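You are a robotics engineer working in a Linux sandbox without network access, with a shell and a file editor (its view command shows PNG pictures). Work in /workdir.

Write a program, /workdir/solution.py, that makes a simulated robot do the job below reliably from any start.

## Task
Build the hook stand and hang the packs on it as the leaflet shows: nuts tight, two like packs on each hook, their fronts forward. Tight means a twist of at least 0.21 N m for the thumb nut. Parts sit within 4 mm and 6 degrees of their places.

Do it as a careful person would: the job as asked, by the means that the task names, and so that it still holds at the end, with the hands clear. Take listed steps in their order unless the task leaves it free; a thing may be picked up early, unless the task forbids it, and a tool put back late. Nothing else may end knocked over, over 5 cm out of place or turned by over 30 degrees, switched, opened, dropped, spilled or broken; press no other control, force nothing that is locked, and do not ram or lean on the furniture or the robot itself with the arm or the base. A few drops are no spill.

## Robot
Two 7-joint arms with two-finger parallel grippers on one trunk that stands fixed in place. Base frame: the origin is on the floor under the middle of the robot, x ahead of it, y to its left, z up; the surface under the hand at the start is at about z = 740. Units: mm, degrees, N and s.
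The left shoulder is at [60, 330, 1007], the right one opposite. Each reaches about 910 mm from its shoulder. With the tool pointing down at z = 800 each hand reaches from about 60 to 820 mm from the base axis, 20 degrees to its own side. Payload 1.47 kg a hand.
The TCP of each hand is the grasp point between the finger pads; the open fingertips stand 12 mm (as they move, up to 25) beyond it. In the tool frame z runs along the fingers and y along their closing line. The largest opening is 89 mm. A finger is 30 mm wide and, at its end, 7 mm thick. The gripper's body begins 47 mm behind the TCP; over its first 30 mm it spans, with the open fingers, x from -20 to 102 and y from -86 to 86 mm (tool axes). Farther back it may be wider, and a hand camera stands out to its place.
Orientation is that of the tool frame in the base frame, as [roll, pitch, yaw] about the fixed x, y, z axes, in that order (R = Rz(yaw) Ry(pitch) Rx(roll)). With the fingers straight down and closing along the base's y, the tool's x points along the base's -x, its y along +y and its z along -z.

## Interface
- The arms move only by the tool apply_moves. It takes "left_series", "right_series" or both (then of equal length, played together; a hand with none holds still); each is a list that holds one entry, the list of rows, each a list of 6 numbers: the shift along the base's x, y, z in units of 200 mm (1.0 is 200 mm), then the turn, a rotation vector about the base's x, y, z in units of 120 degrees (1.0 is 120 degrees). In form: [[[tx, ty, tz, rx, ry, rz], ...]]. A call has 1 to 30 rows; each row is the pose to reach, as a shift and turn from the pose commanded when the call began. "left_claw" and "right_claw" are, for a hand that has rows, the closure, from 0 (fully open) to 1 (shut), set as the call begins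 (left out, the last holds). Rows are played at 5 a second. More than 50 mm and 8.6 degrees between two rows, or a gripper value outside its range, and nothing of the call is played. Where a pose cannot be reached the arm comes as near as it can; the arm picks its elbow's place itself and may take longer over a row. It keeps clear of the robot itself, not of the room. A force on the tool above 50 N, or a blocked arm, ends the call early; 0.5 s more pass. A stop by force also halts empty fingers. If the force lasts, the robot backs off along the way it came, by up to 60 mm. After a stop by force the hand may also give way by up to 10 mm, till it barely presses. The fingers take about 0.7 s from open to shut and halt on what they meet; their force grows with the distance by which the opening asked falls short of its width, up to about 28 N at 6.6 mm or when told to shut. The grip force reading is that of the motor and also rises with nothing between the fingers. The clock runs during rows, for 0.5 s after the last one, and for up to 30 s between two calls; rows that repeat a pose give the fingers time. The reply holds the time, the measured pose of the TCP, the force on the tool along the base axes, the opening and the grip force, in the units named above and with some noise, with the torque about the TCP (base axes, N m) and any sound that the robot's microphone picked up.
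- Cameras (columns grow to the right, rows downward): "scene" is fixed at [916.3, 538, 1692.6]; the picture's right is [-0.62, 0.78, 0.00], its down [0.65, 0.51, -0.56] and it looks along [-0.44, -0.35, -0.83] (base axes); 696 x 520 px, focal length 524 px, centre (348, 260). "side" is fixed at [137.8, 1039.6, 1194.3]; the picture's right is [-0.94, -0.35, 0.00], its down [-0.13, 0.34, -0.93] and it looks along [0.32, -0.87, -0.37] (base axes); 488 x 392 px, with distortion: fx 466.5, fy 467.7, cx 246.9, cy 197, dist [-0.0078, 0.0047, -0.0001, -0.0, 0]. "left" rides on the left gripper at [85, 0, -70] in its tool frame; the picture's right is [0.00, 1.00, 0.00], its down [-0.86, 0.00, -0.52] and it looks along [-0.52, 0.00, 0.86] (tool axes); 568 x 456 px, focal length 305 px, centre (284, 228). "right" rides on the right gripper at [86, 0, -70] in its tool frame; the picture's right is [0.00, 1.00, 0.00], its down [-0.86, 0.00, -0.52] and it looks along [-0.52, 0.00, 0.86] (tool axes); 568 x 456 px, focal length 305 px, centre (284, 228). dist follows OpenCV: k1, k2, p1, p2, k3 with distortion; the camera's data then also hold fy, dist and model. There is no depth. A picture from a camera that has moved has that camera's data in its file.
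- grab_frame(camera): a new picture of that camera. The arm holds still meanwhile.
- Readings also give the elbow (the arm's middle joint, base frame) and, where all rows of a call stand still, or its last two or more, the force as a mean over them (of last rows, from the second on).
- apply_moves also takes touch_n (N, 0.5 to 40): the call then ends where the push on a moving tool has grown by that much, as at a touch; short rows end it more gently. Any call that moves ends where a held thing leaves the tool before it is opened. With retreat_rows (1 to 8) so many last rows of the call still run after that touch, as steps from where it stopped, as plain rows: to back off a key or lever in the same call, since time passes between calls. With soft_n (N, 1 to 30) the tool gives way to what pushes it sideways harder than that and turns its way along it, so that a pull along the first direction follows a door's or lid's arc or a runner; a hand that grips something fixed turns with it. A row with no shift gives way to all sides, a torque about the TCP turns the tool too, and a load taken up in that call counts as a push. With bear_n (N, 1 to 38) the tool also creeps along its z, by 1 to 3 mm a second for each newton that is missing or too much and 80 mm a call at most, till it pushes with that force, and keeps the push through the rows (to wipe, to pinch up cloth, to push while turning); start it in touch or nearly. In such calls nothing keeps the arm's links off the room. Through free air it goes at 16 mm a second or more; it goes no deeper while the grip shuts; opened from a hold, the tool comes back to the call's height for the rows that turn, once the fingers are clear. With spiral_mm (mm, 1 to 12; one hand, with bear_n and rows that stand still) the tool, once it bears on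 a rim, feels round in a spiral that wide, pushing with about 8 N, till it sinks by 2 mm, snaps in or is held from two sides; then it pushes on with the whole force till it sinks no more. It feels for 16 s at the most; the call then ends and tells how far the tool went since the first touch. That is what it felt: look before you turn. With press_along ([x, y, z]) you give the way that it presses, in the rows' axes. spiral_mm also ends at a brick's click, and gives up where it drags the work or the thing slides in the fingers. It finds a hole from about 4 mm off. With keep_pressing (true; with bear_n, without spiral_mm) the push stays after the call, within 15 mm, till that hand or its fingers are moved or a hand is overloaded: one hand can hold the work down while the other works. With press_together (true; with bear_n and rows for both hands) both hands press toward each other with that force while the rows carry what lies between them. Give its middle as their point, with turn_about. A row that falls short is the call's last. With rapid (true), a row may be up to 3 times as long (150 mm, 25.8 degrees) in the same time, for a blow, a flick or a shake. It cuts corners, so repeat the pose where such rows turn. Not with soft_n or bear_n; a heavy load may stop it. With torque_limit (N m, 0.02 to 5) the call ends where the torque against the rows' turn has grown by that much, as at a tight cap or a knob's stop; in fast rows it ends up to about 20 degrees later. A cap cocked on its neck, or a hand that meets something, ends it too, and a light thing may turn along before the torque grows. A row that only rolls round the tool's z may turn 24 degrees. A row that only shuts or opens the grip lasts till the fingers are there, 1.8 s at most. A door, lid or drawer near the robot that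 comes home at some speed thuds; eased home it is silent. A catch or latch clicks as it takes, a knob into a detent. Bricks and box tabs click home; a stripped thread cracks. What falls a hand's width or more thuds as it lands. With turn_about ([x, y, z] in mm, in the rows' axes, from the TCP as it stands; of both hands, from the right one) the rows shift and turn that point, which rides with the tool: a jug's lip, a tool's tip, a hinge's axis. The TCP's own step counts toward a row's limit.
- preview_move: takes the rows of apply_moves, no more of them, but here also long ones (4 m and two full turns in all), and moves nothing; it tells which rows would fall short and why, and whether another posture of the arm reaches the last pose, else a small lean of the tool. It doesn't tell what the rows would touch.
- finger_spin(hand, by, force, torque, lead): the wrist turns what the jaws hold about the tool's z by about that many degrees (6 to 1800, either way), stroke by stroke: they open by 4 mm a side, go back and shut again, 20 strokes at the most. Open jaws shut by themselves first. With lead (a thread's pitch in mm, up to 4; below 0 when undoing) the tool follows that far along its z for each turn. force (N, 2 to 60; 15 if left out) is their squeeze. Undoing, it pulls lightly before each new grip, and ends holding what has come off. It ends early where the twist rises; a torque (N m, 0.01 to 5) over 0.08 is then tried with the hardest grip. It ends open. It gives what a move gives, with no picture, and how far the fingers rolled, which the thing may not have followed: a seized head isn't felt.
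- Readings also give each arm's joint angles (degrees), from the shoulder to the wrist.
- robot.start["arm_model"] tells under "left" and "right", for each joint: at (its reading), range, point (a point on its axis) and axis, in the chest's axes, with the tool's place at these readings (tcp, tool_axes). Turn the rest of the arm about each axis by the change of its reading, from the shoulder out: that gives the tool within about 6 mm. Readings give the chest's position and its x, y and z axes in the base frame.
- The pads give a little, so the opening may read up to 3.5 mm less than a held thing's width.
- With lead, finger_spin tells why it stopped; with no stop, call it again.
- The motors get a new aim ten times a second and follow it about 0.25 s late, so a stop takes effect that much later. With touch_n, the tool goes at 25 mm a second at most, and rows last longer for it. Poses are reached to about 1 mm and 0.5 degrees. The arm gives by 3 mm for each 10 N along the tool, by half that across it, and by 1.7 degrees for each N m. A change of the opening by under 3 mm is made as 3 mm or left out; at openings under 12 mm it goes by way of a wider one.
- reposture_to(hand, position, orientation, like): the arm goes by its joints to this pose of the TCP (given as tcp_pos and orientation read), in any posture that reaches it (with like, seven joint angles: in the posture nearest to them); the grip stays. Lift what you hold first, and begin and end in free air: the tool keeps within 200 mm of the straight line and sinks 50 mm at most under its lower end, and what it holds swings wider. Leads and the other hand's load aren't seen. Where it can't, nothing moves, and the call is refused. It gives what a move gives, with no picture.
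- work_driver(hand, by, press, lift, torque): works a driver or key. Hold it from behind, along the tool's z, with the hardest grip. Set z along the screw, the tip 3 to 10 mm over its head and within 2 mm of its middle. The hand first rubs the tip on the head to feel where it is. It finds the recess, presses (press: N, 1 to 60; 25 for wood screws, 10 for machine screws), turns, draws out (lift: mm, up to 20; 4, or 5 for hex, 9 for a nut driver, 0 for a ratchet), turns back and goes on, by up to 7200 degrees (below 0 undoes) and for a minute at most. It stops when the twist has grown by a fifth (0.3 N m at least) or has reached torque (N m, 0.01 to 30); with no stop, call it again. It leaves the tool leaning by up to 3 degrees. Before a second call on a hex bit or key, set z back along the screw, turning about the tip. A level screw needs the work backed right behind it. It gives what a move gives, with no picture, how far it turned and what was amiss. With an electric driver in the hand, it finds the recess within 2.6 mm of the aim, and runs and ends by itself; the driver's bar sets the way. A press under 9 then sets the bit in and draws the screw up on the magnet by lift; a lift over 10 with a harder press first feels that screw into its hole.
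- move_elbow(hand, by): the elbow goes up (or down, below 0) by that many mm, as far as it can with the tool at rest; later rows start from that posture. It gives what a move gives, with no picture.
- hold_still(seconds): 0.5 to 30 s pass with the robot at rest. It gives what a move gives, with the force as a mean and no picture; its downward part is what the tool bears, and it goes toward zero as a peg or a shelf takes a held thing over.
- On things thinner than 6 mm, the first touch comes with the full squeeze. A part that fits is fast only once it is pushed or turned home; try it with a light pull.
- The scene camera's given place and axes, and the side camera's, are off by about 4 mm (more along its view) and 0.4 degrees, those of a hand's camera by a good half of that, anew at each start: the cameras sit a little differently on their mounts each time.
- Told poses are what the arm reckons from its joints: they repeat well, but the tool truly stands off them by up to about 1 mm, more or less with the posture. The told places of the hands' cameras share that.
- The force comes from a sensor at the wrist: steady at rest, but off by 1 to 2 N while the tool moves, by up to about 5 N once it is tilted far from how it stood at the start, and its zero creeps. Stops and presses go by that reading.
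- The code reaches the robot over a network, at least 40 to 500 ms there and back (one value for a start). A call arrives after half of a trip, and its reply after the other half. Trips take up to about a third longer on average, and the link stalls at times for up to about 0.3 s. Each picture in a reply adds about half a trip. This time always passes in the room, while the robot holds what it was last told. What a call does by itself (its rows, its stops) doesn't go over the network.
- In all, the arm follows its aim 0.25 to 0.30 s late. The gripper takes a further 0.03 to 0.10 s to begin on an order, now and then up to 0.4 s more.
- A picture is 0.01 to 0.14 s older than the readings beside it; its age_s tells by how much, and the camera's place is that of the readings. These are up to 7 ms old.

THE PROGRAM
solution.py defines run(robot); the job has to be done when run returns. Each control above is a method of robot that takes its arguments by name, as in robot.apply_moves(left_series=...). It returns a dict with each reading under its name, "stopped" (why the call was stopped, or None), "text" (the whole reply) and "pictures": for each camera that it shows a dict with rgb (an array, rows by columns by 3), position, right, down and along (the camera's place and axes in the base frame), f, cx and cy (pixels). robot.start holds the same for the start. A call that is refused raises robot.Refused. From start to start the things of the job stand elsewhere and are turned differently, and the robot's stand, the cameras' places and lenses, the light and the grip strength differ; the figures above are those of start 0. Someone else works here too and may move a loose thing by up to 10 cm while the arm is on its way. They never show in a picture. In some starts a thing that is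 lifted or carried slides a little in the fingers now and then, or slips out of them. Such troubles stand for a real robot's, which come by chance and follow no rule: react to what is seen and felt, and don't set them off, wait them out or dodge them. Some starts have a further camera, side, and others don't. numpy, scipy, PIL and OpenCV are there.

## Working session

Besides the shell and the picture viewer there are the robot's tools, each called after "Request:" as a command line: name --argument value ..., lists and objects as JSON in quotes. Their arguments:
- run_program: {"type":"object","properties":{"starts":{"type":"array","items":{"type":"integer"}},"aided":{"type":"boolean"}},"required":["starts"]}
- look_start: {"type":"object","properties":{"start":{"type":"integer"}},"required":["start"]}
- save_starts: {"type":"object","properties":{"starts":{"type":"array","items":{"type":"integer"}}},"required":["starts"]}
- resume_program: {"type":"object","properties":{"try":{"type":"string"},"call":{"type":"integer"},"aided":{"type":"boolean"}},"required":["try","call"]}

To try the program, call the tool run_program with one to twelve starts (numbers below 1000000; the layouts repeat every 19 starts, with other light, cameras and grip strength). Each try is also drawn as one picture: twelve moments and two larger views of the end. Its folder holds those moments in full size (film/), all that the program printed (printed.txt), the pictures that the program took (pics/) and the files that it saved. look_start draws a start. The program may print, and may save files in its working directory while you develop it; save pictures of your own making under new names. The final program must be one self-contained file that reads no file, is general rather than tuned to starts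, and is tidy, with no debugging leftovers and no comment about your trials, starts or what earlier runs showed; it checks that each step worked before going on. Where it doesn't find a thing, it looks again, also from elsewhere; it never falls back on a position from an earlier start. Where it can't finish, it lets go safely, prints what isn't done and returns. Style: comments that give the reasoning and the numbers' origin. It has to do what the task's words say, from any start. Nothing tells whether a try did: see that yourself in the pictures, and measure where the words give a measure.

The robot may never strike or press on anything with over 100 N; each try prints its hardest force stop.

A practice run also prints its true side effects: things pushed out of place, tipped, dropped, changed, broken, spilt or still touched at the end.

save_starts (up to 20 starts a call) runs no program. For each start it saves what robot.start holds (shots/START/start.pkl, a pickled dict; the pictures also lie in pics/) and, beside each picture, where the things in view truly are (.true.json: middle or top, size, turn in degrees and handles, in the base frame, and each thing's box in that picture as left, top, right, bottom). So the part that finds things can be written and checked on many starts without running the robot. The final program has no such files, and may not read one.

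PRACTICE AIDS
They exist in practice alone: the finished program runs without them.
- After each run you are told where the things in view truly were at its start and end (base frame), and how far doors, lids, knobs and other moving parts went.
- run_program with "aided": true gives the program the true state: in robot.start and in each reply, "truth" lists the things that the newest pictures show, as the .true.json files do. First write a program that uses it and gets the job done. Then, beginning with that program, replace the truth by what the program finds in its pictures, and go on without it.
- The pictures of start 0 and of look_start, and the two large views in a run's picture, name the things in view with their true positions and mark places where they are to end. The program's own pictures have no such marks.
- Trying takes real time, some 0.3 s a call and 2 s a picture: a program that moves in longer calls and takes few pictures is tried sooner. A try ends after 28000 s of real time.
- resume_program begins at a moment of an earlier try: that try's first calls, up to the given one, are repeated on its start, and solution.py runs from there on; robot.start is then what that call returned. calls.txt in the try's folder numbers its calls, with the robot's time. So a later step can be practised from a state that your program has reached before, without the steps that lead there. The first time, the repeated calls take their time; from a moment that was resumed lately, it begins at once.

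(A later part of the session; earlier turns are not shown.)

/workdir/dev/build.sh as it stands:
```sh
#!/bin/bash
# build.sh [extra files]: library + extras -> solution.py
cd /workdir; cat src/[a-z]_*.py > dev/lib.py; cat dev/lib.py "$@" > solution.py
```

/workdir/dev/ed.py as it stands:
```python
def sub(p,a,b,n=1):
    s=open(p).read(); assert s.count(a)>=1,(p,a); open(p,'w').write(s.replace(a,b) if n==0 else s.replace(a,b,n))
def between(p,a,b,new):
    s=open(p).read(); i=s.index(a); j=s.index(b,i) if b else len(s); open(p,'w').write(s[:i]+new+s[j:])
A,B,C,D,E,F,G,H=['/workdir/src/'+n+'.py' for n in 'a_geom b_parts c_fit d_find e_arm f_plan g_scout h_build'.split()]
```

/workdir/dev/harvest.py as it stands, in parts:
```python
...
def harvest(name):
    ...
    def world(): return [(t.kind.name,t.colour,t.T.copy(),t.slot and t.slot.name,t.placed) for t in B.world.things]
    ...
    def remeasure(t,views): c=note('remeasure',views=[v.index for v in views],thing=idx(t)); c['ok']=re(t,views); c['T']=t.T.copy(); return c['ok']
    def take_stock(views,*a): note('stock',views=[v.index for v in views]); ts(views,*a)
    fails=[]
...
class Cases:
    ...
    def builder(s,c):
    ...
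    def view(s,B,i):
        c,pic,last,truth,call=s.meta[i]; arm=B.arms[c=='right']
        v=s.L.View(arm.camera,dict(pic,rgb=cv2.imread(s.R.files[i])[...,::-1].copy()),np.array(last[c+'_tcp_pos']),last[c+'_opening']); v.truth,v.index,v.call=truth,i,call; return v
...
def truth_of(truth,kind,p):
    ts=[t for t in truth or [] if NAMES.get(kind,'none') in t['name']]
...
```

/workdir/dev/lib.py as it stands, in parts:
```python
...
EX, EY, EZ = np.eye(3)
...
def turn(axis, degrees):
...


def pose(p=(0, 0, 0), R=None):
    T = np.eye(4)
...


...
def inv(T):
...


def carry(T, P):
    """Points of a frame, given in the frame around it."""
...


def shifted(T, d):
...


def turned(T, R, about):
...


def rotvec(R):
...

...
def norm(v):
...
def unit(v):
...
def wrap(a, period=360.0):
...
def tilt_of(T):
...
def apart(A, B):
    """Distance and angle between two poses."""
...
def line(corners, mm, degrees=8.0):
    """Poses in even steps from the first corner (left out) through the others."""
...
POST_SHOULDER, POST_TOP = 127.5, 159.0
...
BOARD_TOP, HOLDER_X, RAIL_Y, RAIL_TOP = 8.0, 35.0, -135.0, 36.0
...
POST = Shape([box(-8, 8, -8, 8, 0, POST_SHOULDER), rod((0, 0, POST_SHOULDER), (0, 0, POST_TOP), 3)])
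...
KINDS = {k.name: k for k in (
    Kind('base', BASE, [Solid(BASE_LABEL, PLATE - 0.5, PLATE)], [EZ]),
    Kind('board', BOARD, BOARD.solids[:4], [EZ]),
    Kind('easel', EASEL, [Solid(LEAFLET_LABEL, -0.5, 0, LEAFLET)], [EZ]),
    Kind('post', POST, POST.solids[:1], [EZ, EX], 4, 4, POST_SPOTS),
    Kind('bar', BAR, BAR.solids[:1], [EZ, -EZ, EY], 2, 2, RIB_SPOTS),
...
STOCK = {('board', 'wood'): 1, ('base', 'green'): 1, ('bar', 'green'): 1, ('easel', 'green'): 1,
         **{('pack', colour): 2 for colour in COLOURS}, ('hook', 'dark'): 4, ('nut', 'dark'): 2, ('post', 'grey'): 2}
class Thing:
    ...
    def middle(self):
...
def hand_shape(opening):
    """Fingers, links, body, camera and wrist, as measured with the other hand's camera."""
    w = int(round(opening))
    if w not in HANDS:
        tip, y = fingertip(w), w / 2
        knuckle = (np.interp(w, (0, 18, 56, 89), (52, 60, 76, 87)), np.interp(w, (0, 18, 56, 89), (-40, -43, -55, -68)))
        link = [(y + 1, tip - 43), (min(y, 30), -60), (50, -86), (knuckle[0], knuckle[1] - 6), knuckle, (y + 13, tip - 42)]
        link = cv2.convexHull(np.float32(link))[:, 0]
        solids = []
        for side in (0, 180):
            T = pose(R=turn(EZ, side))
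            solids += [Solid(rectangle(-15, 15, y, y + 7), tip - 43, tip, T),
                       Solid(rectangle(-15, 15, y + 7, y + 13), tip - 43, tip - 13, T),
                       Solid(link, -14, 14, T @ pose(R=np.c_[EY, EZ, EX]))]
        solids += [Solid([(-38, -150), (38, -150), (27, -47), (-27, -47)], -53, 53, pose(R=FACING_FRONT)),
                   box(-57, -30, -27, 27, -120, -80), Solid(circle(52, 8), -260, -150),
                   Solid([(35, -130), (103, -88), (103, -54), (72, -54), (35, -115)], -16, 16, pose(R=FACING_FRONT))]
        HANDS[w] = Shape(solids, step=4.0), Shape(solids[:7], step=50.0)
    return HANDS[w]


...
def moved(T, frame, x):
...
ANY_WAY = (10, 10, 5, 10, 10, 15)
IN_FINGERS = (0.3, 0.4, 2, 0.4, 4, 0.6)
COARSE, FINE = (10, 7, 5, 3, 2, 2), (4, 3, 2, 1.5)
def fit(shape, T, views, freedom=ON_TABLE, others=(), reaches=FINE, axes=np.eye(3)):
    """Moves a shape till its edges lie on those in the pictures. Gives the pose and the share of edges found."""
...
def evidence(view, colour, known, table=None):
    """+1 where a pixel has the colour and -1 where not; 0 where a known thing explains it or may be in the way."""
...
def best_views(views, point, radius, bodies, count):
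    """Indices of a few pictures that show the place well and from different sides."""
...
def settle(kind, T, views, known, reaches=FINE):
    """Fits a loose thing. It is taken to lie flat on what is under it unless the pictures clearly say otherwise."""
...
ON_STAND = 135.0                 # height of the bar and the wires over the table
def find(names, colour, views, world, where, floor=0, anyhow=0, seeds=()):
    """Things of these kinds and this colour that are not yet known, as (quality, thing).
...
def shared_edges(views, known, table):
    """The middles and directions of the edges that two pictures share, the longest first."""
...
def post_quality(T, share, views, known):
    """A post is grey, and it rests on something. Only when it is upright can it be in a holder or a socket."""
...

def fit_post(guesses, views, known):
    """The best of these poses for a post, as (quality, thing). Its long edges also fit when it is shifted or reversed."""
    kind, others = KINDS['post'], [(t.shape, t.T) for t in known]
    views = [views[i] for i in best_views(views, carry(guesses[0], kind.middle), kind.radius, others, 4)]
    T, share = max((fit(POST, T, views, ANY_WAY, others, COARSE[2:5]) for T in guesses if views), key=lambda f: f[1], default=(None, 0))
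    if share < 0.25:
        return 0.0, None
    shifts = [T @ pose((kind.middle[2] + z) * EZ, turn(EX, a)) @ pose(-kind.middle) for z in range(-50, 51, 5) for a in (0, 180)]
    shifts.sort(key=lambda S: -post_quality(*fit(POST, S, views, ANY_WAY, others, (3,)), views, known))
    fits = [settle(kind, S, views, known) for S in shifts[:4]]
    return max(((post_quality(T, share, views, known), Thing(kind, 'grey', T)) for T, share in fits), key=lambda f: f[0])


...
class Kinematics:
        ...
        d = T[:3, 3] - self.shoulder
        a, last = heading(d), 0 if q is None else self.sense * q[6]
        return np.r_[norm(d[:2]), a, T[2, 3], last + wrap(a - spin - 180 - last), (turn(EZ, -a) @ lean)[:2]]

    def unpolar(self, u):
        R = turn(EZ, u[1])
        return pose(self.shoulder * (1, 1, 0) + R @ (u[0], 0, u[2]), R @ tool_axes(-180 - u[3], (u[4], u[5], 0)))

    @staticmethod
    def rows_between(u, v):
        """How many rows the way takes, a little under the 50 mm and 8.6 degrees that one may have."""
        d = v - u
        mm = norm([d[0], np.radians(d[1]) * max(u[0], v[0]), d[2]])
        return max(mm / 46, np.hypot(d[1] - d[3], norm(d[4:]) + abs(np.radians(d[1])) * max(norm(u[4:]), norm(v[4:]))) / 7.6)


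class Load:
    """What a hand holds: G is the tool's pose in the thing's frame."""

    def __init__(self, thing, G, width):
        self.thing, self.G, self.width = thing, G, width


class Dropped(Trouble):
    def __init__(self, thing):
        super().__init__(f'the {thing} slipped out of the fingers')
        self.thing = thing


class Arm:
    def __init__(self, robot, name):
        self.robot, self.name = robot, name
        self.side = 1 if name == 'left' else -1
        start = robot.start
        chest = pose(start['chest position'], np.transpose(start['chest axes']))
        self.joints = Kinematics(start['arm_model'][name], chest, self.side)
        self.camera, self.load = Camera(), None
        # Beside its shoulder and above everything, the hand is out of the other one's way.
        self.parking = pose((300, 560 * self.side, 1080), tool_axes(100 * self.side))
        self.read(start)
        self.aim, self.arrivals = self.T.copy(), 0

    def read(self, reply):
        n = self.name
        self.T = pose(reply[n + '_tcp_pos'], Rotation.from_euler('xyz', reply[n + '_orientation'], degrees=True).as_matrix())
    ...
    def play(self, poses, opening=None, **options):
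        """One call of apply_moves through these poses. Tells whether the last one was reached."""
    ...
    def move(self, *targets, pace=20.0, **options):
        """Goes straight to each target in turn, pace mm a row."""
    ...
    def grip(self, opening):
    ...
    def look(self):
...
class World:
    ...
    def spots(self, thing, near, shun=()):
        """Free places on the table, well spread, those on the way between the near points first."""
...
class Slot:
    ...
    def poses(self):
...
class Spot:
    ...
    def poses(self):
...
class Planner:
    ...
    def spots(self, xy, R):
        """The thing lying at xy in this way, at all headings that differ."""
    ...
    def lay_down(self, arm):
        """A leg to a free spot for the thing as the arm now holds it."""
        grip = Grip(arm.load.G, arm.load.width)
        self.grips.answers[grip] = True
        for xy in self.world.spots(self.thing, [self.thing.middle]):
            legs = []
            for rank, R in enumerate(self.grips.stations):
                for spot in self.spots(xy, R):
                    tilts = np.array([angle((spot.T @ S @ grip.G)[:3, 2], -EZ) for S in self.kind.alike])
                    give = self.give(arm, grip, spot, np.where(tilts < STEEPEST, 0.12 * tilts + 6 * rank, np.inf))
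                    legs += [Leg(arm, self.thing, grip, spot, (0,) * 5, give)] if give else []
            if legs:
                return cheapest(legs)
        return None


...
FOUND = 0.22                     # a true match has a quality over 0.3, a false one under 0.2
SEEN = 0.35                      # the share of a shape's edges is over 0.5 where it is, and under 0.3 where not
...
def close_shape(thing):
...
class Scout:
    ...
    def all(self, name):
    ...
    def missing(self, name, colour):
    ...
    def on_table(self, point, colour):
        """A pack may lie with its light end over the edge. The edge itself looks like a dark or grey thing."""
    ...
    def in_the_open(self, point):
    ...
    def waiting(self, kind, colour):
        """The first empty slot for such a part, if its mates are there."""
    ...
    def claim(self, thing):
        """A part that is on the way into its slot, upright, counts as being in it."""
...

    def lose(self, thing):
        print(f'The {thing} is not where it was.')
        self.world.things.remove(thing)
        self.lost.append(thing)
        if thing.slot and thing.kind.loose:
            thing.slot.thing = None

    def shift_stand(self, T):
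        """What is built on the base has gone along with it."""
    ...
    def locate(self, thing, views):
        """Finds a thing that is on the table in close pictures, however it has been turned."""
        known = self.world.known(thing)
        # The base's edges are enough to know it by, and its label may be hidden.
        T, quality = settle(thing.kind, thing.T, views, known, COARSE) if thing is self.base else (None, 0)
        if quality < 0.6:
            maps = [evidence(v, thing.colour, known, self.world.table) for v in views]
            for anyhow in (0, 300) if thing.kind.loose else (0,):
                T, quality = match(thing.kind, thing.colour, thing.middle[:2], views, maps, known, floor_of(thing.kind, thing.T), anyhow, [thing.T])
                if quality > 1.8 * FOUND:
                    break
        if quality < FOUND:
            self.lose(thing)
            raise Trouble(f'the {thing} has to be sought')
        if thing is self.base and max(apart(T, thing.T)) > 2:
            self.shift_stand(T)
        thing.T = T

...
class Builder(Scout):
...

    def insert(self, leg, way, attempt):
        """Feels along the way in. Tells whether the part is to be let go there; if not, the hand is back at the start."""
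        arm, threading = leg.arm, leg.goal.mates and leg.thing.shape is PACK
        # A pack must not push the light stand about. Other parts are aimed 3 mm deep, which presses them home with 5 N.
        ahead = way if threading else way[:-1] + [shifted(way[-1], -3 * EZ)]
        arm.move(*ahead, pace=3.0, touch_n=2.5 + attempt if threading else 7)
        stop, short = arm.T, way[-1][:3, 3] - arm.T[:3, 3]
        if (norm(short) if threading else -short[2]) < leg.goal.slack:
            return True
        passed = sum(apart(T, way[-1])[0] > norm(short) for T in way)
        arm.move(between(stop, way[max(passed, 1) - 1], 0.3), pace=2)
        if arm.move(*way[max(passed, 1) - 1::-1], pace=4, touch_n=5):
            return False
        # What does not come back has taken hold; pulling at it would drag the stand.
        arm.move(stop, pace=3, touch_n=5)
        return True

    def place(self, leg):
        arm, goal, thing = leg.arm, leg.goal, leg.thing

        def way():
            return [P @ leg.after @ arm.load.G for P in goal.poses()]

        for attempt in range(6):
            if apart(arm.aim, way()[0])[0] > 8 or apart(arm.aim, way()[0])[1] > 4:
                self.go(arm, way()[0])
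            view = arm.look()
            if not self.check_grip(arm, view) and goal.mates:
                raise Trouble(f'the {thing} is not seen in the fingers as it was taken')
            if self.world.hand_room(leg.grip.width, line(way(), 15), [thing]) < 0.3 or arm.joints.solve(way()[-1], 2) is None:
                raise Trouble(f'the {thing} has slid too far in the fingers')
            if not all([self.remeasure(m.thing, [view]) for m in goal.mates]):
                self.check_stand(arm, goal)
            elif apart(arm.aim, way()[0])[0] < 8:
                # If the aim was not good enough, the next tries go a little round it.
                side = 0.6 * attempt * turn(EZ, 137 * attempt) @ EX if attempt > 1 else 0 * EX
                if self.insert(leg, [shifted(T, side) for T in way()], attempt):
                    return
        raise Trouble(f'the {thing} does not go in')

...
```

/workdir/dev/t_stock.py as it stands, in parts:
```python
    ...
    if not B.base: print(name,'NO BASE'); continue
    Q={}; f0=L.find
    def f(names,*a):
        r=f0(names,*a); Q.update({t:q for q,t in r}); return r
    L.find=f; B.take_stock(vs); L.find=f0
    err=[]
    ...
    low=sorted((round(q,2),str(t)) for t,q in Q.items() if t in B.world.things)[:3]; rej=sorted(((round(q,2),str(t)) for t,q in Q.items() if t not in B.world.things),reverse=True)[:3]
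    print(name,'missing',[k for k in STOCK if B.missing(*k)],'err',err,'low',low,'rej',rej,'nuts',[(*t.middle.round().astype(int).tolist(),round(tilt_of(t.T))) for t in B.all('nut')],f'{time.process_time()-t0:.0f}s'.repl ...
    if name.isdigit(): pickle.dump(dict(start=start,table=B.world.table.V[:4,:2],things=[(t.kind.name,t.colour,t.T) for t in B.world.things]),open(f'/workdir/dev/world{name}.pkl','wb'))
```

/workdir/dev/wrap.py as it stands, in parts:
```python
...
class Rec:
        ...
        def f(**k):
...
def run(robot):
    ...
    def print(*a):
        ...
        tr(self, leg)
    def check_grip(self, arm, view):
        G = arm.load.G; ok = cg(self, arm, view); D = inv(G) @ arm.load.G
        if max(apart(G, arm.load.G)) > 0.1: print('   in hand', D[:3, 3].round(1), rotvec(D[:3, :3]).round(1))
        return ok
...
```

```bash
cd /workdir && python - <<'EOF'
import sys; sys.path.insert(0,'dev')
from ed import *
between(D,'def fit_post(guesses',None,'''def match_post(guesses, views, known):
    """The best pose for a post from these guesses, and its quality. Its long edges also fit when it is shifted or reversed."""
    kind, others = KINDS['post'], [(t.shape, t.T) for t in known]
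    views = [views[i] for i in best_views(views, carry(guesses[0], kind.middle), kind.radius, others, 4)]
    fits = [fit(POST, T, views, ANY_WAY, others, COARSE[2:5]) for T in guesses if views]
    T, share = max(fits, key=lambda f: f[1], default=(guesses[0], 0))
    if share < 0.25:
        return T, 0.0
    shifts = [T @ pose((kind.middle[2] + z) * EZ, turn(EX, a)) @ pose(-kind.middle) for z in range(-50, 51, 5) for a in (0, 180)]
    shifts.sort(key=lambda S: -post_quality(*fit(POST, S, views, ANY_WAY, others, (3,)), views, known))
    fits = [settle(kind, S, views, known) for S in shifts[:4]]
    return max(((T, post_quality(T, share, views, known)) for T, share in fits), key=lambda f: f[1])


def find_posts(views, world, seeds, *without):
    """Posts as (quality, thing): first those at the seeds, and then, if more are asked for, the best one elsewhere."""
    for T, quality in sorted((match_post([T], views, world.known(*without)) for T in seeds), key=lambda f: -f[1]):
        yield quality, Thing(KINDS['post'], 'grey', T)
    known, found = world.known(*without), []
    for p, d in shared_edges(views, known, world.table)[:12]:
        x = unit(np.cross(d, EZ) + 1e-6 * EX)
        # The edge may be any of the four, and the post rolled in any way.
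        frames = [pose(p, np.c_[x, np.cross(d, x), d] @ turn(EZ, a)) for a in range(0, 360, 45)]
        found.append(match_post([T @ pose((8, 8, -POST_SHOULDER / 2)) for T in frames], views, known))
    if found:
        # The best of so many tries is flattered by chance.
        T, quality = max(found, key=lambda f: f[1])
        yield 0.8 * quality, Thing(KINDS['post'], 'grey', T)
''')
between(G,'    def take_stock(','    def lose(','''    def candidates(self, name, colour, views, floor, anyhow):
        """(quality, thing) for whatever may be such a thing. A part may have fallen into its slot; posts come in holders."""
        seeds = [P for slot in self.waiting(KINDS[name], colour) for P in line(slot.poses(), 12) if not floor]
        if name == 'post':
            seeds += [t.T @ pose((x, 0, BOARD_TOP)) for t in self.all('board') for x in (-HOLDER_X, HOLDER_X)]
            return [] if floor else find_posts(views, self.world, seeds)
        where = self.by_the_stand if floor else lambda p: self.on_table(p, colour) and self.in_the_open(p)
        # Hooks and nuts have one colour, so each dark place is tried as both.
        return find(['hook', 'nut'] if colour == 'dark' else [name], colour, views, self.world, where, floor, anyhow, seeds)

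    def take_stock(self, views, anyhow=0):
        """Seeks whatever is missing in these pictures: on the ground, and then, once there is one, on the stand."""
        things = self.world.things
        floors = [0] + [ON_STAND for bar in self.all('bar') if bar.slot]
        for floor, (name, colour) in itertools.product(floors, STOCK):
            for quality, thing in self.candidates(name, colour, views, floor, anyhow) if self.missing(name, colour) else ():
                new = all(norm(t.middle - thing.middle) > 16 for t in things if t.kind.loose)
                if quality > FOUND and new and self.on_table(thing.middle, colour) and self.missing(thing.kind.name, colour):
                    if name == 'base':
                        self.shift_stand(thing.T)
                    things.append(self.base if name == 'base' else thing)
                    self.claim(thing)
                if not self.missing(name, colour):
                    break
        self.lost = [t for t in self.lost if self.missing(t.kind.name, t.colour)]

''')
sub(G,'''        if quality < 0.6:
            maps = [evidence(v, thing.colour, known, self.world.table) for v in views]''','''        if thing.shape is POST:
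            T, quality = next(((t.T, q) for q, t in find_posts(views, self.world, [thing.T], thing) if q > FOUND), (None, 0))
        elif quality < 0.6:
            maps = [evidence(v, thing.colour, known, self.world.table) for v in views]''')
sub(F,'''            for rank, R in enumerate(self.grips.stations):
                for spot in self.spots(xy, R):
                    tilts''','''            for rank, R in enumerate(self.grips.stations + self.kind.rests):
                for spot in self.spots(xy, R):
                    tilts''')
between(H,'    def check_grip(','    def insert(','''    @staticmethod
    def in_fingers(load, views):
        """The load's pose by pictures that share one pose of the tool, the share of its edges found, and whether it has moved.

        Its weight may have slid it between the pads, or swung it round them.
        """
        tool, shape = views[0].tool, close_shape(load.thing)
        taken, closing, pads = tool @ inv(load.G), tool[:3, 1], carry(tool, (0, 0, 15))
        # The pictures hardly tell a shift along the line of sight, so the load is only free to go downward.
        across = unit(np.cross(closing, 0.01 * tool[:3, 2] - EZ))
        axes = np.c_[across, closing, np.cross(across, closing)]
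        best = fit(shape, taken, views, IN_FINGERS, axes=axes)
        seeds = [shifted(turned(taken, turn(closing, a), pads), down * axes[:, 2])
                 for down, a in itertools.product((0, 2.5, 5, 8, 11, 14), (0, -5, 5, -10, 10, -16, 16))]
        other = max((fit(shape, S, views, IN_FINGERS, reaches=COARSE[3:], axes=axes) for S in seeds), key=lambda f: f[1])
        T, share = other if other[1] > best[1] + 0.1 else best
        # Smaller changes than these are within the error of this measurement.
        return T, share, norm(carry(inv(T), pads) - carry(inv(taken), pads)) > 1.4 or apart(T, taken)[1] > 2.8

    def check_grip(self, arm, view, doubt):
        """Measures how the load lies in the fingers, and tells whether it is seen there."""
        load, here = arm.load, arm.aim
        T, share, slid = self.in_fingers(load, [view])
        if slid or doubt or share < SEEN:
            # An edge behind the load can pass for one of its own, but not in a second picture from a little way off.
            arm.move(shifted(here, 15 * EZ), shifted(here, 25 * EZ + 20 * here[:3, 1]), pace=5, touch_n=5)
            second = arm.look()
            arm.move(shifted(here, 15 * EZ), here, pace=5, touch_n=5)
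            second.tool = view.tool
            T, share, slid = self.in_fingers(load, [view, second])
        if slid and share > SEEN:
            load.G = inv(T) @ view.tool
            load.thing.T = arm.T @ inv(load.G)
        return share > SEEN

''')
sub(H,"if not self.check_grip(arm, view) and goal.mates:","if not self.check_grip(arm, view, attempt > 1) and goal.mates:")
sub('dev/wrap.py','''    def check_grip(self, arm, view):
        G = arm.load.G; ok = cg(self, arm, view); D = inv(G) @ arm.load.G
        if max(apart(G, arm.load.G)) > 0.1: print('   in hand', D[:3, 3].round(1), rotvec(D[:3, :3]).round(1))''','''    def check_grip(self, arm, view, doubt):
        G, n = arm.load.G, rec.pics; ok = cg(self, arm, view, doubt); D = inv(G) @ arm.load.G
        if rec.pics > n: print('   in hand', D[:3, 3].round(1), rotvec(D[:3, :3]).round(1), ok)''')
EOF
bash dev/build.sh dev/wrap.py; cat dev/t_grip.py; cat dev/harvest.py; cat dev/replay.py
```

```text
import sys; sys.path.insert(0,'/workdir/dev')
from harvest import *
import lib as L
from lib import *
np.set_printoptions(suppress=True,linewidth=200)
for name in sys.argv[1:]:
    C=Cases(name,L)
    for c in C.of('grip'):
        B=C.builder(c); t=B.world.things[c['thing']]; v=C.view(B,c['view']); arm=B.arms[c['arm']=='right']
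        T0=v.tool@inv(c['G']); tr=truth_of(v.truth,t.kind.name,carry(T0,t.shape.middle))
        arm.load=Load(t,c['G'].copy(),0)
        try: B.check_grip(arm,v); G=arm.load.G
        except Trouble: G=None
        if tr is None or norm(tr['centre']-carry(T0,t.shape.middle))>25:
            D=inv(c['G'])@G if G is not None else np.eye(4)*np.nan
            print(name[4:],c['view'],t,'no truth',D[:3,3].round(1), G is not None and apart(G,c['G'])[1].round(1)); continue
        def e(G): return ((carry(v.tool@inv(G),t.shape.middle)-tr['centre'])@v.tool[:3,:3]).round(1)
        print(name[4:],c['view'],t.kind.name,'prior',e(c['G']),'new',e(G) if G is not None else None,'tilt',tr['tilt'],round(tilt_of(T0),1),G is not None and round(tilt_of(v.tool@inv(G)),1),'hand',round(angle(v.tool[:3,2],-EZ)),'share',G is not None and fit(close_shape(t),v.tool@inv(G),[v],(.01,)*6,reaches=(1.5,))[1].round(2))
"""replays tries with their own code and keeps the cases of each perception step, for offline tests -> dev/cases/NAME.pkl"""
import sys; sys.path.insert(0,'/workdir/dev')
from replay import *
os.makedirs('/workdir/dev/cases',exist_ok=True)
def harvest(name):
    m=module(name); m.print=lambda *a:None; m.PATIENCE=5; R=Replay(name); B=m.Builder(R); cases=[]
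    look=m.Arm.look
    def keep(self): v=look(self); v.index=R.p-1; return v
    m.Arm.look=keep
    def world(): return [(t.kind.name,t.colour,t.T.copy(),t.slot and t.slot.name,t.placed) for t in B.world.things]
    def note(what,**k): cases.append(dict(what=what,call=R.i,world=world(),mounts={a.name:a.camera.mount.copy() for a in B.arms},**k)); return cases[-1]
    def idx(t): return B.world.things.index(t) if t in B.world.things else None
    cg,ju,lo,ch,re,ts,tr=B.check_grip,B.judge,B.locate,B.choose,B.remeasure,B.take_stock,B.transfer
    def check_grip(arm,view):
        c=note('grip',view=view.index,G=arm.load.G.copy(),thing=idx(arm.load.thing),arm=arm.name); ok=cg(arm,view); c['G1']=arm.load.G.copy(); return ok
    def judge(slot,views,**k):
        t=slot.thing; c=note('judge',views=[v.index for v in views],thing=idx(t),slot=slot.name); r=ju(slot,views,**k); c['T']=t.T.copy(); c['want']=slot.poses()[-1]; return r
    def locate(t,views): c=note('locate',views=[v.index for v in views],thing=idx(t)); lo(t,views); c['T']=t.T.copy()
    def remeasure(t,views): c=note('remeasure',views=[v.index for v in views],thing=idx(t)); c['ok']=re(t,views); c['T']=t.T.copy(); return c['ok']
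    def take_stock(views,*a): note('stock',views=[v.index for v in views]); ts(views,*a)
    fails=[]
    def choose(slot):
        c=note('choose',slot=slot.name)
        if fails.count(slot.name)>=2: raise Halt
        try: return ch(slot)
        except m.Trouble: c['failed']=True; fails.append(slot.name); raise
    def transfer(leg): note('leg',thing=idx(leg.thing),G=leg.grip.G,width=leg.grip.width,before=leg.before,after=leg.after,goal=leg.goal.poses(),arm=leg.arm.name); tr(leg)
    B.check_grip,B.judge,B.locate,B.choose,B.remeasure,B.take_stock,B.transfer=check_grip,judge,locate,choose,remeasure,take_stock,transfer
    try: B.prepare(); B.build()
    except (Halt,m.Trouble): pass
    pickle.dump(dict(cases=cases,tables={a.name:a.camera.table for a in B.arms},table=B.world.table.V[:4,:2]),open(f'/workdir/dev/cases/{name}.pkl','wb')); print(name,len(cases),R.i,len(R.log),flush=True)
class Cases:
    def __init__(s,name,L):
        s.name,s.L=name,L; d=pickle.load(open(f'/workdir/dev/cases/{name}.pkl','rb')); s.cases,s.tables,s.table=d['cases'],d['tables'],d['table']
        s.R=R=Replay(name); s.meta=[]; last=R.start
        for i,(n,a,r) in enumerate(R.log):
            if isinstance(r,str): continue
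            if 'left_tcp_pos' in r: last=r
            for c,pic in r['pictures'].items(): s.meta.append((c,pic,last,r.get('truth'),i+1))
    def of(s,what): return [c for c in s.cases if c['what']==what]
    def builder(s,c):
        L=s.L
        class S: start=s.R.start
        B=L.Builder(S); B.world.table=L.Solid(s.table,-1e4,1e4)
        for a in B.arms: a.camera.mount,a.camera.table=c['mounts'][a.name],s.tables[a.name]; a.aim=a.T=a.parking; a.q=a.joints.solve(a.T)
        B.world.things=[L.Thing(L.KINDS[n],col,T) for n,col,T,*_ in c['world']]; B.active=B.arms[0]
        if B.all('base'):
            B.base=B.all('base')[0]; B.slots=L.leaflet_steps(B.base)
            for t,(*_,sl,pl) in zip(B.world.things,c['world']):
                for x in B.slots:
                    if x.name==sl: x.thing,t.slot,t.placed=t,x,pl
        return B
    def view(s,B,i):
        c,pic,last,truth,call=s.meta[i]; arm=B.arms[c=='right']
        v=s.L.View(arm.camera,dict(pic,rgb=cv2.imread(s.R.files[i])[...,::-1].copy()),np.array(last[c+'_tcp_pos']),last[c+'_opening']); v.truth,v.index,v.call=truth,i,call; return v
NAMES={'base':'base','post':'post','bar':'crossbar','hook':'saddle','pack':'pack'}
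def truth_of(truth,kind,p):
    ts=[t for t in truth or [] if NAMES.get(kind,'none') in t['name']]
    return min(ts,key=lambda t:np.linalg.norm(np.array(t['centre'])-p),default=None)
if __name__=='__main__':
    for n in sys.argv[1:]: harvest(n)
"""replay a recorded try offline: B,R=replay('012_start3',call) stops before that call and returns the Builder; own=True uses the try's own code"""
import os; os.environ['OMP_NUM_THREADS']=os.environ['OPENBLAS_NUM_THREADS']='1'
import sys,pickle,glob,types,json; sys.path.insert(0,'/workdir/dev')
import numpy as np, cv2
from vw import gam,tile
class Halt(BaseException): pass
class Refused(Exception): pass
class Replay:
    Refused=Refused
    def __init__(s,name,until=10**9):
        s.dir=f'/workdir/runs/{name}'; d=pickle.load(open(s.dir+'/rec.pkl','rb')); s.start,s.log=d['start'],d['log']; s.i=0; s.until=until; s.p=0; s.warned=False
        s.files=sorted((f for f in glob.glob(s.dir+'/pics/*.png') if not os.path.basename(f).startswith('000')),key=lambda f:int(os.path.basename(f).split('_')[0]))
    def __getattr__(s,name):
        def f(**k):
            if s.i>=min(s.until,len(s.log)): raise Halt
            n,a,r=s.log[s.i]; s.i+=1
            if n!=name: print('diverged at',s.i,n,name); raise Halt
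            if isinstance(r,str): raise Refused(r)
            r=dict(r); r['pictures']={c:dict(p) for c,p in r['pictures'].items()}
            for c,p in r['pictures'].items(): p['rgb']=cv2.imread(s.files[s.p])[...,::-1].copy(); s.p+=1
            return r
        return f
def module(name):
    src=open(f'/workdir/runs/{name}/solution.py').read().split('# ==== development wrapper')[0]
    m=types.ModuleType('old'); exec(compile(src,f'/workdir/runs/{name}/solution.py','exec'),m.__dict__); return m
def replay(name,until,m=None):
    m=m or module(name); R=Replay(name,until); B=m.Builder(R); B.views=[]
    look=m.Arm.look
    def keep(self): v=look(self); B.views.append(v); return v
    m.Arm.look=keep
    try: B.prepare(); B.build()
    except Halt: pass
    except m.Trouble as t: print('Trouble',t)
    m.Arm.look=look
    return B,m
def views(name,L,mounts=None):
    """all the try's pictures as Views of the library L, with the tool readings of the moment"""
    R=Replay(name); cams={n:L.Camera() for n in ('left','right')}; last=R.start; vs=[]; p=0
    for i,(n,a,r) in enumerate(R.log):
        if isinstance(r,str): continue
        if 'left_tcp_pos' in r: last=r
        for c,pic in r['pictures'].items():
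            pic=dict(pic,rgb=cv2.imread(R.files[p])[...,::-1].copy()); p+=1
            v=L.View(cams[c],pic,np.array(last[c+'_tcp_pos']),last[c+'_opening']); v.name,v.call,v.truth=c,i+1,r.get('truth'); vs.append(v)
    return vs,cams,R
```

```bash
cd /workdir && python - <<'EOF'
import sys; sys.path.insert(0,'dev')
from ed import *
sub('dev/t_stock.py','''    Q={}; f0=L.find
    def f(names,*a):
        r=f0(names,*a); Q.update({t:q for q,t in r}); return r
    L.find=f; B.take_stock(vs); L.find=f0''','''    Q={}; f0=B.candidates
    def f(*a):
        for q,t in f0(*a): Q[t]=q; yield q,t
    B.candidates=f; B.take_stock(vs)''')
sub('dev/t_stock.py',"'rej',rej,","'rej',rej,'posts',[round(q,2) for t,q in Q.items() if t.shape is POST],")
EOF
ls runs | grep -E '^(018|021)' | tr '\n' ' '; (python dev/t_stock.py $(ls runs | grep -E '^021_' ) > /tmp/ts1.txt 2>&1 &) ; timeout 560 python dev/t_stock.py $(ls runs | grep -E '^018_' ) > /tmp/ts2.txt 2>&1; sleep 5; cat /tmp/ts1.txt /tmp/ts2.txt | sed 's/np.float64//g; s/np.float32//g' | cut -c1-330
```

```text
018_start11 018_start15 018_start22 018_start25 018_start26 018_start29 018_start32 018_start4 018_start40 018_start54 018_start55 018_start56 021_start11 021_start22 021_start25 021_start26 021_start55 021_start57 021_start58 021_start65 021_start66 021_start69 021_start71 021_start81 021_start11 missing [] err [] low [((0.36), 'post'), ((0.41), 'post'), ((0.43), 'bar')] rej [] posts [(0.41), (0.36)] nuts [(594, -103, 750, 1), (466, 372, 757, 0)] 48s
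021_start22 missing [] err [] low [((0.33), 'post'), ((0.35), 'post'), ((0.42), 'hook')] rej [] posts [(0.35), (0.33)] nuts [(375, 305, 757, 0), (539, 232, 757, 0)] 48s
021_start25 missing [] err [] low [((0.32), 'post'), ((0.33), 'post'), ((0.49), 'bar')] rej [] posts [(0.33), (0.32)] nuts [(277, -55, 749, 0), (468, 129, 757, 0)] 46s
021_start26 missing [] err [] low [((0.29), 'hook'), ((0.37), 'post'), ((0.39), 'post')] rej [] posts [(0.39), (0.37)] nuts [(565, 254, 757, 0), (666, 107, 751, 4)] 47s
021_start55 missing [] err [] low [((0.34), 'post'), ((0.38), 'post'), ((0.5), 'bar')] rej [] posts [(0.38), (0.34)] nuts [(480, 540, 748, 1), (645, 176, 749, 0)] 48s
021_start57 missing [] err [] low [((0.32), 'blue pack'), ((0.38), 'post'), ((0.4), 'post')] rej [] posts [(0.4), (0.38)] nuts [(469, 526, 749, 0), (634, 329, 749, 0)] 49s
021_start58 missing [] err [] low [((0.35), 'post'), ((0.37), 'post'), ((0.5), 'bar')] rej [] posts [(0.37), (0.35)] nuts [(516, 277, 757, 0), (554, 173, 757, 0)] 47s
021_start65 missing [] err [] low [((0.36), 'post'), ((0.37), 'hook'), ((0.37), 'post')] rej [] posts [(0.37), (0.36)] nuts [(620, 347, 749, 0), (562, 391, 749, 0)] 48s
021_start66 missing [] err [] low [((0.34), 'post'), ((0.35), 'post'), ((0.45), 'hook')] rej [] posts [(0.35), (0.34)] nuts [(493, 209, 757, 0), (621, 351, 754, 90)] 52s
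021_start69 missing [] err [] low [((0.32), 'post'), ((0.39), 'post'), ((0.48), 'bar')] rej [] posts [(0.39), (0.32)] nuts [(635, 398, 749, 0), (564, 405, 749, 0)] 45s
021_start71 missing [('easel', 'green')] err [] low [((0.29), 'post'), ((0.3), 'post'), ((0.35), 'hook')] rej [] posts [(0.3), (0.29)] nuts [(364, 217, 761, 177), (691, 266, 749, 0)] 41s
018_start11 missing [] err [] low [((0.36), 'post'), ((0.41), 'easel'), ((0.42), 'post')] rej [] posts [(0.42), (0.36)] nuts [(466, 372, 757, 0), (593, -103, 750, 1)] 47s
018_start15 missing [] err [] low [((0.35), 'post'), ((0.35), 'post'), ((0.42), 'hook')] rej [] posts [(0.35), (0.35)] nuts [(368, 424, 749, 0), (508, 173, 757, 0)] 46s
018_start22 missing [] err [] low [((0.34), 'post'), ((0.34), 'post'), ((0.37), 'hook')] rej [] posts [(0.34), (0.34)] nuts [(539, 231, 757, 0), (375, 304, 757, 0)] 58s
018_start25 missing [] err [] low [((0.32), 'post'), ((0.34), 'post'), ((0.46), 'hook')] rej [] posts [(0.34), (0.32)] nuts [(277, -55, 749, 0), (468, 129, 757, 0)] 48s
018_start26 missing [] err [] low [((0.29), 'hook'), ((0.39), 'post'), ((0.39), 'post')] rej [((0.29), 'nut')] posts [(0.39), (0.39)] nuts [(667, 107, 750, 4), (565, 254, 757, 0)] 47s
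018_start29 missing [] err [] low [((0.35), 'post'), ((0.38), 'post'), ((0.47), 'hook')] rej [] posts [(0.38), (0.35)] nuts [(404, 404, 749, 0), (579, 167, 757, 0)] 47s
018_start32 missing [] err [] low [((0.35), 'post'), ((0.38), 'post'), ((0.49), 'blue pack')] rej [] posts [(0.38), (0.35)] nuts [(382, 146, 749, 0), (530, 196, 754, 90)] 54s
018_start4 missing [] err [] low [((0.39), 'post'), ((0.41), 'nut'), ((0.42), 'post')] rej [] posts [(0.42), (0.39)] nuts [(435, 104, 749, 0), (802, 294, 749, 0)] 60s
018_start40 missing [] err [] low [((0.38), 'post'), ((0.4), 'post'), ((0.41), 'hook')] rej [] posts [(0.4), (0.38)] nuts [(386, 69, 749, 0), (768, 271, 749, 0)] 54s
018_start54 missing [] err [] low [((0.32), 'post'), ((0.36), 'post'), ((0.5), 'hook')] rej [] posts [(0.36), (0.32)] nuts [(456, 487, 749, 0), (423, 161, 749, 0)] 47s
```

```bash
cd /workdir && cat > dev/t_post.py <<'EOF'
import sys,time; sys.path.insert(0,'/workdir/dev')
from harvest import *
import lib as L
from lib import *
L.print=lambda *a:None
np.set_printoptions(suppress=True,linewidth=200)
for name in sys.argv[1:]:
    C=Cases(name,L)
    for c in C.cases:
        n=sum(w[0]=='post' for w in c['world'])
        if not((c['what']=='stock' and n<2 and len(c['views'])<10) or (c['what']=='locate' and c['world'][c['thing']][0]=='post')): continue
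        B=C.builder(c); vs=[C.view(B,i) for i in c['views']]; t=B.world.things[c['thing']] if c['what']=='locate' else None
        t0=time.process_time(); before=list(B.world.things)
        if t:
            try: B.locate(t,vs); r=[t]
            except Trouble: r=[]
        else:
            B.take_stock(vs,300); r=[x for x in B.world.things if x not in before]
        def d(x):
            tr=truth_of(vs[0].truth,'post',x.middle); return f"{x} err {norm(carry(x.T,POST.middle)-tr['centre']) if tr else -1:.0f} tilt {tilt_of(x.T):.0f} slot {x.slot and x.slot.name}"
        print(name[4:],c['what'],c['views'],[d(x) for x in r],f'{time.process_time()-t0:.0f}s',flush=True)
EOF
(python dev/t_post.py 021_start71 013_start14 > /tmp/tp1.txt 2>&1 &); timeout 570 python dev/t_post.py 021_start11 016_start15 021_start57 021_start58 021_start81 > /tmp/tp2.txt 2>&1; sleep 60; cat /tmp/tp1.txt /tmp/tp2.txt; tail -4 /tmp/ts1.txt | cut -c1-200
```

```text
start71 locate [48, 49] ['post err 1 tilt 0 slot None'] 1s
start71 locate [54, 55] ['post err 1 tilt 0 slot None'] 1s
start71 locate [63, 64] ['post err 1 tilt 104 slot None'] 9s
start71 stock [65, 66, 67] ['post err 1 tilt 104 slot None'] 22s
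start71 locate [68, 69] [] 0s
start71 stock [70, 71, 72] [] 0s
start71 locate [73, 74] [] 0s
start71 stock [75, 76, 77] [] 4s
start71 locate [78, 79] ['post err 6 tilt 104 slot None'] 12s
start71 stock [80, 81, 82] ['post err 1 tilt 104 slot None'] 23s
start71 locate [83, 84] [] 0s
start14 locate [28, 29] ['post err 1 tilt 0 slot None'] 1s
start14 locate [34, 35] ['post err 1 tilt 0 slot None'] 1s
start14 stock [37, 38, 39] ['post err 1 tilt 0 slot None'] 19s
start11 locate [28, 29] ['post err 1 tilt 0 slot None'] 1s
start11 locate [34, 35] ['post err 1 tilt 0 slot None'] 1s
start11 stock [37, 38, 39] ['post err 1 tilt 0 slot None'] 15s
start11 locate [40, 41] ['post err 1 tilt 0 slot None'] 1s
start11 locate [44, 45] [] 1s
start11 locate [50, 51] ['post err 1 tilt 90 slot None'] 1s
start15 locate [28, 29] ['post err 1 tilt 0 slot None'] 1s
start15 stock [31, 32, 33] ['hook err 54 tilt 0 slot None', 'post err 1 tilt 90 slot None'] 12s
start15 locate [34, 35] ['post err 1 tilt 0 slot None'] 1s
start15 locate [36, 37] ['post err 0 tilt 90 slot None'] 1s
start15 locate [51, 52] ['post err 1 tilt 90 slot None'] 1s
start57 locate [28, 29] ['post err 1 tilt 0 slot None'] 1s
start57 locate [34, 35] ['post err 1 tilt 0 slot None'] 1s
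start58 locate [28, 29] ['post err 1 tilt 0 slot None'] 1s
start58 locate [34, 35] ['post err 1 tilt 0 slot None'] 1s
start81 locate [28, 29] ['post err 1 tilt 0 slot None'] 1s
start81 locate [34, 35] ['post err 1 tilt 0 slot None'] 1s
021_start66 missing [] err [] low [(np.float64(0.34), 'post'), (np.float64(0.35), 'post'), (np.float64(0.45), 'hook')] rej [] posts [np.float64(0.35), np.float64(0.34)] nuts [(493, 209, 757, 0), (621,
021_start69 missing [] err [] low [(np.float64(0.32), 'post'), (np.float64(0.39), 'post'), (np.float64(0.48), 'bar')] rej [] posts [np.float64(0.39), np.float64(0.32)] nuts [(635, 398, 749, 0), (564, 
021_start71 missing [('easel', 'green')] err [] low [(np.float64(0.29), 'post'), (np.float64(0.3), 'post'), (np.float64(0.35), 'hook')] rej [] posts [np.float64(0.3), np.float64(0.29)] nuts [(364, 217
021_start81 missing [] err [] low [(np.float64(0.31), 'post'), (np.float64(0.33), 'post'), (np.float64(0.41), 'bar')] rej [] posts [np.float64(0.33), np.float64(0.31)] nuts [(580, 231, 757, 0), (631, 
```

```bash
cd /workdir && cat > dev/stress.py <<'EOF'


# ==== stress: the fingers let go at random, to exercise the recovery
_follow, _rng = Arm.follow, []
ODDS = {'post': 0.45, 'bar': 0.3, 'nut': 0.3, 'hook': 0.18, 'pack': 0.1}
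def follow(self, poses, opening=None, **options):
    if not _rng:
        _rng.append(np.random.default_rng(int(abs(sum(self.robot.start['left_tcp_pos']) + sum(self.robot.start['right_tcp_pos'])) * 10)))
        _rng.append({})
    rng, n = _rng
    if self.load and len(poses) > 2:
        name = self.load.thing.kind.name
        if n.get(name, 0) < 2 and sum(n.values()) < 6 and rng.random() < ODDS[name] * (0.25 if options else 1):
            n[name] = n.get(name, 0) + 1
            k, w = int(rng.integers(1, len(poses) - 1)), self.load.width
            if not self.play(poses[:min(k, 30)], None, **options): return False
            print(f'   FORCED DROP {name} at {self.load.thing.T[:3,3].round()}')
            self.play(poses[min(k, 30):][:1], w + 3, **options)
            self.play([self.aim] * 2); self.grip(w - 8)
            return _follow(self, poses[min(k, 30):], None, **options)
    return _follow(self, poses, opening, **options)
Arm.follow = follow
EOF
sed -n 1,200p dev/mock.py | head -120
```

```text
"""offline stand-in for the robot: flat-shaded pictures, no real physics. usage: mock.py layout [slip prob] [seed]"""
import os; os.environ['OMP_NUM_THREADS']=os.environ['OPENBLAS_NUM_THREADS']='1'
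import sys,pickle,time; sys.path.insert(0,'/workdir/dev')
from lib import *
import lib
cv2.setNumThreads(1)
TAB=np.array([120,112,95.])
def hue(h,d,b=0): return TAB*np.exp(np.array([d*np.cos(np.radians(h)),0,d*np.sin(np.radians(h))])+b)
COL={k:hue(v[0],.65,-.25) for k,v in HUES.items()}
COL.update(wood=TAB*np.exp([.2,0,-.15])*.8,grey=TAB*np.exp([0,0,.15])*1.3,dark=np.array([25,25,27.]),white=TAB*np.exp([0,0,.12])*1.6)
def painted(t):
    n=t.kind.name; S=t.shape.solids
    if n=='base': return [(s,COL['white']*.85) for s in S]+[(Solid(BASE_LABEL,PLATE-.5,PLATE+.03),COL['green'])]+[(box(x-10.4,x+10.4,34.6,55.4,38,39.03),COL['white']*.45) for x in (-146,146)]
    if n=='easel': return [(S[0],COL['white']),(Solid(LEAFLET_LABEL,-.5,.3,LEAFLET),COL['green']),(Solid(rectangle(22,181,17,85.5),-.5,.1,LEAFLET),COL['white']*.7)]
    if n=='bar': return [(S[0],COL['green'])]+[(s,COL['white']) for s in S[1:]]
    if n=='hook': return [(s,COL['dark']) for s in S[:3]]+[(s,COL['white']*1.2) for s in S[3:]]
    if n=='pack': return [(s,COL[t.colour]) for s in S]+[(box(-25.9,25.9,10,10.95,0,70),COL['white']),(rod((0,-1.03,PACK_HOLE),(0,1.03,PACK_HOLE),6),TAB)]
    return [(s,COL[t.colour]) for s in S]
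class Refused(Exception): pass
class Mock:
    Refused=Refused
    def __init__(s,layout,slip=0,seed=0):
        w=pickle.load(open(f'/workdir/dev/world{layout}.pkl','rb')); s.start=w['start']; s.rng=np.random.default_rng(seed); s.slip=slip
        s.W=World(); s.W.things=[Thing(KINDS[n],c,T) for n,c,T in w['things']]; s.table=Solid(w['table'],700,740)
        s.paint={t:painted(t) for t in s.W.things}
        s.arms={n:Arm(s,n) for n in ('left','right')}; s.held={n:None for n in s.arms}; s.t=0; s.pics=0; s.calls=0; s.hits=0
        s.base=[t for t in s.W.things if t.shape is BASE][0]; s.slots=leaflet_steps(s.base); s.doom=None; s.moves=0
        s.uv=np.stack(np.meshgrid(np.arange(568.),np.arange(456.)),-1); s.d=np.concatenate([(s.uv-(283.5,227.5))/305,np.ones((456,568,1))],-1).astype(np.float32)
        s.noise=s.rng.normal(0,1.2,(456,568,3)).astype(np.float32)
    def reply(s,stopped=None):
        r=dict(stopped=stopped,text='',t=s.t); s.calls+=1
        for n,a in s.arms.items():
            r[n+'_tcp_pos']=a.T[:3,3].copy(); r[n+'_orientation']=Rotation.from_matrix(a.T[:3,:3]).as_euler('xyz',degrees=True); r[n+'_joint angles']=a.q; r[n+'_opening']=a.opening
        return r
    def grab_frame(s,camera):
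        a=s.arms[camera]; C=a.T@MOUNT; o=C[:3,3]; rays=s.d@C[:3,:3].T.astype(np.float32); s.pics+=1; s.t+=.3
        z=np.full((456,568),1e9,np.float32); im=np.empty((456,568,3),np.float32); im[:]=(70,50,20)
        items=[(s.table,TAB,np.eye(4))]+[(so,c,t.T) for t in s.W.things for so,c in s.paint[t]]+[(so,np.array([18,18,18.]),a.T) for so in hand_shape(a.opening)[1].solids]
        for so,c,T in items:
            q=carry(inv(C)@T,so.V)
            if q[:,2].max()<5: continue
            if q[:,2].min()<5: x0,y0,x1,y1=0,0,568,456
            else:
                uv=q[:,:2]/q[:,2:]*305+(283.5,227.5); x0,y0=np.maximum(uv.min(0).astype(int)-1,0); x1,y1=np.minimum(uv.max(0).astype(int)+2,(568,456))
                if x1<=x0 or y1<=y0: continue
            N=(so.N@T[:3,:3].T).astype(np.float32); room=(so.D-so.N@carry(inv(T),o)).astype(np.float32)
            R=rays[y0:y1,x0:x1]; near=np.zeros(R.shape[:2],np.float32); far=near+1e9; sh=near.copy()
            for n,r in zip(N,room):
                rate=R@n+np.float32(1e-12); t=r/rate; m=(rate<0)&(t>near); near[m]=t[m]; sh[m]=.78+.22*n[2]+.14*n[0]+.07*n[1]
                np.minimum(far,np.where(rate>0,t,1e9),out=far)
            m=(near<far)&(near>0)&(near<z[y0:y1,x0:x1]); z[y0:y1,x0:x1][m]=near[m]; im[y0:y1,x0:x1][m]=sh[m][:,None]*c
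        rgb=np.clip(cv2.GaussianBlur(im,(0,0),.7)+s.noise,0,255).astype(np.uint8); s.last=rgb
        return dict(pictures={camera:dict(rgb=rgb,f=305.,cx=284,cy=228,right=C[:3,0],down=C[:3,1],along=C[:3,2])})
    def seat(s,t):
        for sl in s.slots:
            if sl.kind is t.kind and all(m.thing for m in sl.mates) and sl.thing in (None,t):
                P=sl.poses()[-1]; h=PACK_HOLE if t.shape is PACK else SADDLE_ROOF if t.shape is HOOK else 0; d=(carry(t.T,(0,0,h))-carry(P,(0,0,h)))
                if norm(d[:2])<(12 if t.shape is PACK else 2.5) and tilt_of(t.T)<6 and -5<d[2]<12: return sl,P
        return None,None
    def fall(s,t,wild):
        xy=t.middle[:2]
        for k in range(300):
            R=max((R@S[:3,:3] for R in t.kind.rests for S in t.kind.twins),key=lambda R:R[2]@t.T[2,:3])
            R=from_rotvec(unit(np.cross(t.T[:3,:3]@R[2],EZ))*angle(t.T[:3,:3]@R[2],EZ))@t.T[:3,:3]
            if wild: R=turn(EZ,s.rng.uniform(0,360) if t.shape is not BAR else yaw_of(t.T)+s.rng.normal(0,10+k))@t.kind.rests[s.rng.integers(len(t.kind.rests))]
            p=xy+(s.rng.normal(0,15+k,2) if wild else 0); T=t.kind.resting(R,p,level_under(np.r_[p,0],s.W.things)+.02)
            if not wild or (s.W.gap(t.shape,[T],[t])>-.01 and s.table.distance(np.r_[p,720])<-19): break
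        if not wild and apart(T,t.T)[0]>3: print('   ## released from a height',t,np.round(apart(T,t.T),1))
        t.T=T
    def claw(s,n,w):
        a=s.arms[n]
        if s.held[n]:
            t,G,width=s.held[n]
            if w<width: return
            s.held[n]=None; s.doom=None; sl,P=s.seat(t)
            if sl:
                sl.thing=t; t.slot=sl; t.T=min((t.T@S for S in t.kind.alike),key=lambda S:apart(S,P)[1])
                if t.shape is not PACK: t.T=P
            else: s.fall(t,False)
        else:
            tip=fingertip(w)
            g=np.stack(np.meshgrid(np.arange(-15,15.1,2),np.arange(tip-43,tip,2)),-1).reshape(-1,2)
            for t in s.W.things:
                if not t.kind.loose or norm(t.middle-a.T[:3,3])>200 or w>=a.opening: continue
                y=np.arange(-a.opening/2,a.opening/2,.4); P=np.stack(np.broadcast_arrays(g[:,None,0],y[None],g[:,None,1]),-1)
                ins=(t.shape.distance(carry(inv(t.T)@a.T,P))<0).any(0)
                if ins.any() and np.ptp(y[ins])>w:
                    t.T=shifted(t.T,-a.T[:3,1]*(y[ins].min()+y[ins].max())/2); a.opening=np.ptp(y[ins]); s.held[n]=(t,inv(t.T)@a.T,a.opening); s.asked=w
                    if t.slot: t.slot.thing=None; t.slot=None
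                    s.doom=s.rng.integers(5,30) if s.rng.random()<s.slip else None
                    return
        a.opening=w
    def apply_moves(s,touch_n=None,**k):
        n='left' if 'left_series' in k else 'right'; a=s.arms[n]; rows=k[n+'_series'][0]; assert 1<=len(rows)<=30
        if n+'_claw' in k: s.claw(n,(1-k[n+'_claw'])*89)
        A=prev=a.aim; s.t+=.8; stop=None; hit=False
        for r in rows:
            T=pose(A[:3,3]+np.array(r[:3])*200,from_rotvec(np.array(r[3:])*120)@A[:3,:3]); d,w=apart(T,prev); prev=T
            if (d>50 or w>8.6) and not k.get('rapid'): raise Refused(f'row {d} {w}')
            s.t+=max(.2,d/25) if touch_n else .2
            q=a.joints.converge(T,a.q); q=a.joints.solve(T,-4) if q is None or np.any(q<a.joints.low) or np.any(q>a.joints.high) else q
            if q is None and abs(a.q[2])<30: print('   ## out of reach',n,T[:3,3].round(),a.q.round())
            a.q=a.q if q is None else q; a.aim=a.T=T; t=None
            if s.held[n]:
                t,G,_=s.held[n]; t.T=T@inv(G); sl,P=s.seat(t)
                up=(P[2,3]+(6 if t.shape is NUT else 0)-t.T[2,3]) if sl else level_under(t.middle,s.W.things)-lowest(t.shape,t.T)
                if up>0:
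                    a.T=shifted(T,up*EZ); t.T=a.T@inv(G)
                    if up>3.3 and touch_n: a.aim=a.T; stop='force on the tool changed'; break
                elif not touch_n and d>10 and s.W.gap(t.shape,[t.T],[t])<-1 and not hit: print('   ## load hits',t,t.T[:3,3].round()); hit=True; s.hits+=1
                if s.doom is not None:
                    s.doom-=1
                    if s.doom<0: s.held[n]=s.doom=None; s.fall(t,True); a.opening=s.asked; stop='the held thing left the tool'; print('   ## slip',t,t.middle.round(),'up',t.T[2,:3].round(1)); break
            room=s.W.hand_room(a.opening,[a.T],[t])
            if room<-.3 and not hit: print('   ## hand hits',n,round(room,1),a.T[:3,3].round()); hit=True; s.hits+=1
            if s.slip and not s.held[n] and s.moves<2 and s.rng.random()<.004:
                c=min((t for t in s.W.things if t.kind.loose and not t.slot and t.shape is not POST),key=lambda t:norm(t.middle-T[:3,3]),default=None)
                if c and norm(c.middle-T[:3,3])>130:
                    S=turned(shifted(c.T,np.r_[s.rng.uniform(-70,70,2),0]),turn(EZ,s.rng.uniform(-40,40)),c.middle)
                    if s.W.gap(c.shape,[S],[c])>10 and s.table.distance(np.r_[S[:2,3],720])<-19: c.T=S; s.moves+=1; print('   ## moved',c)
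```

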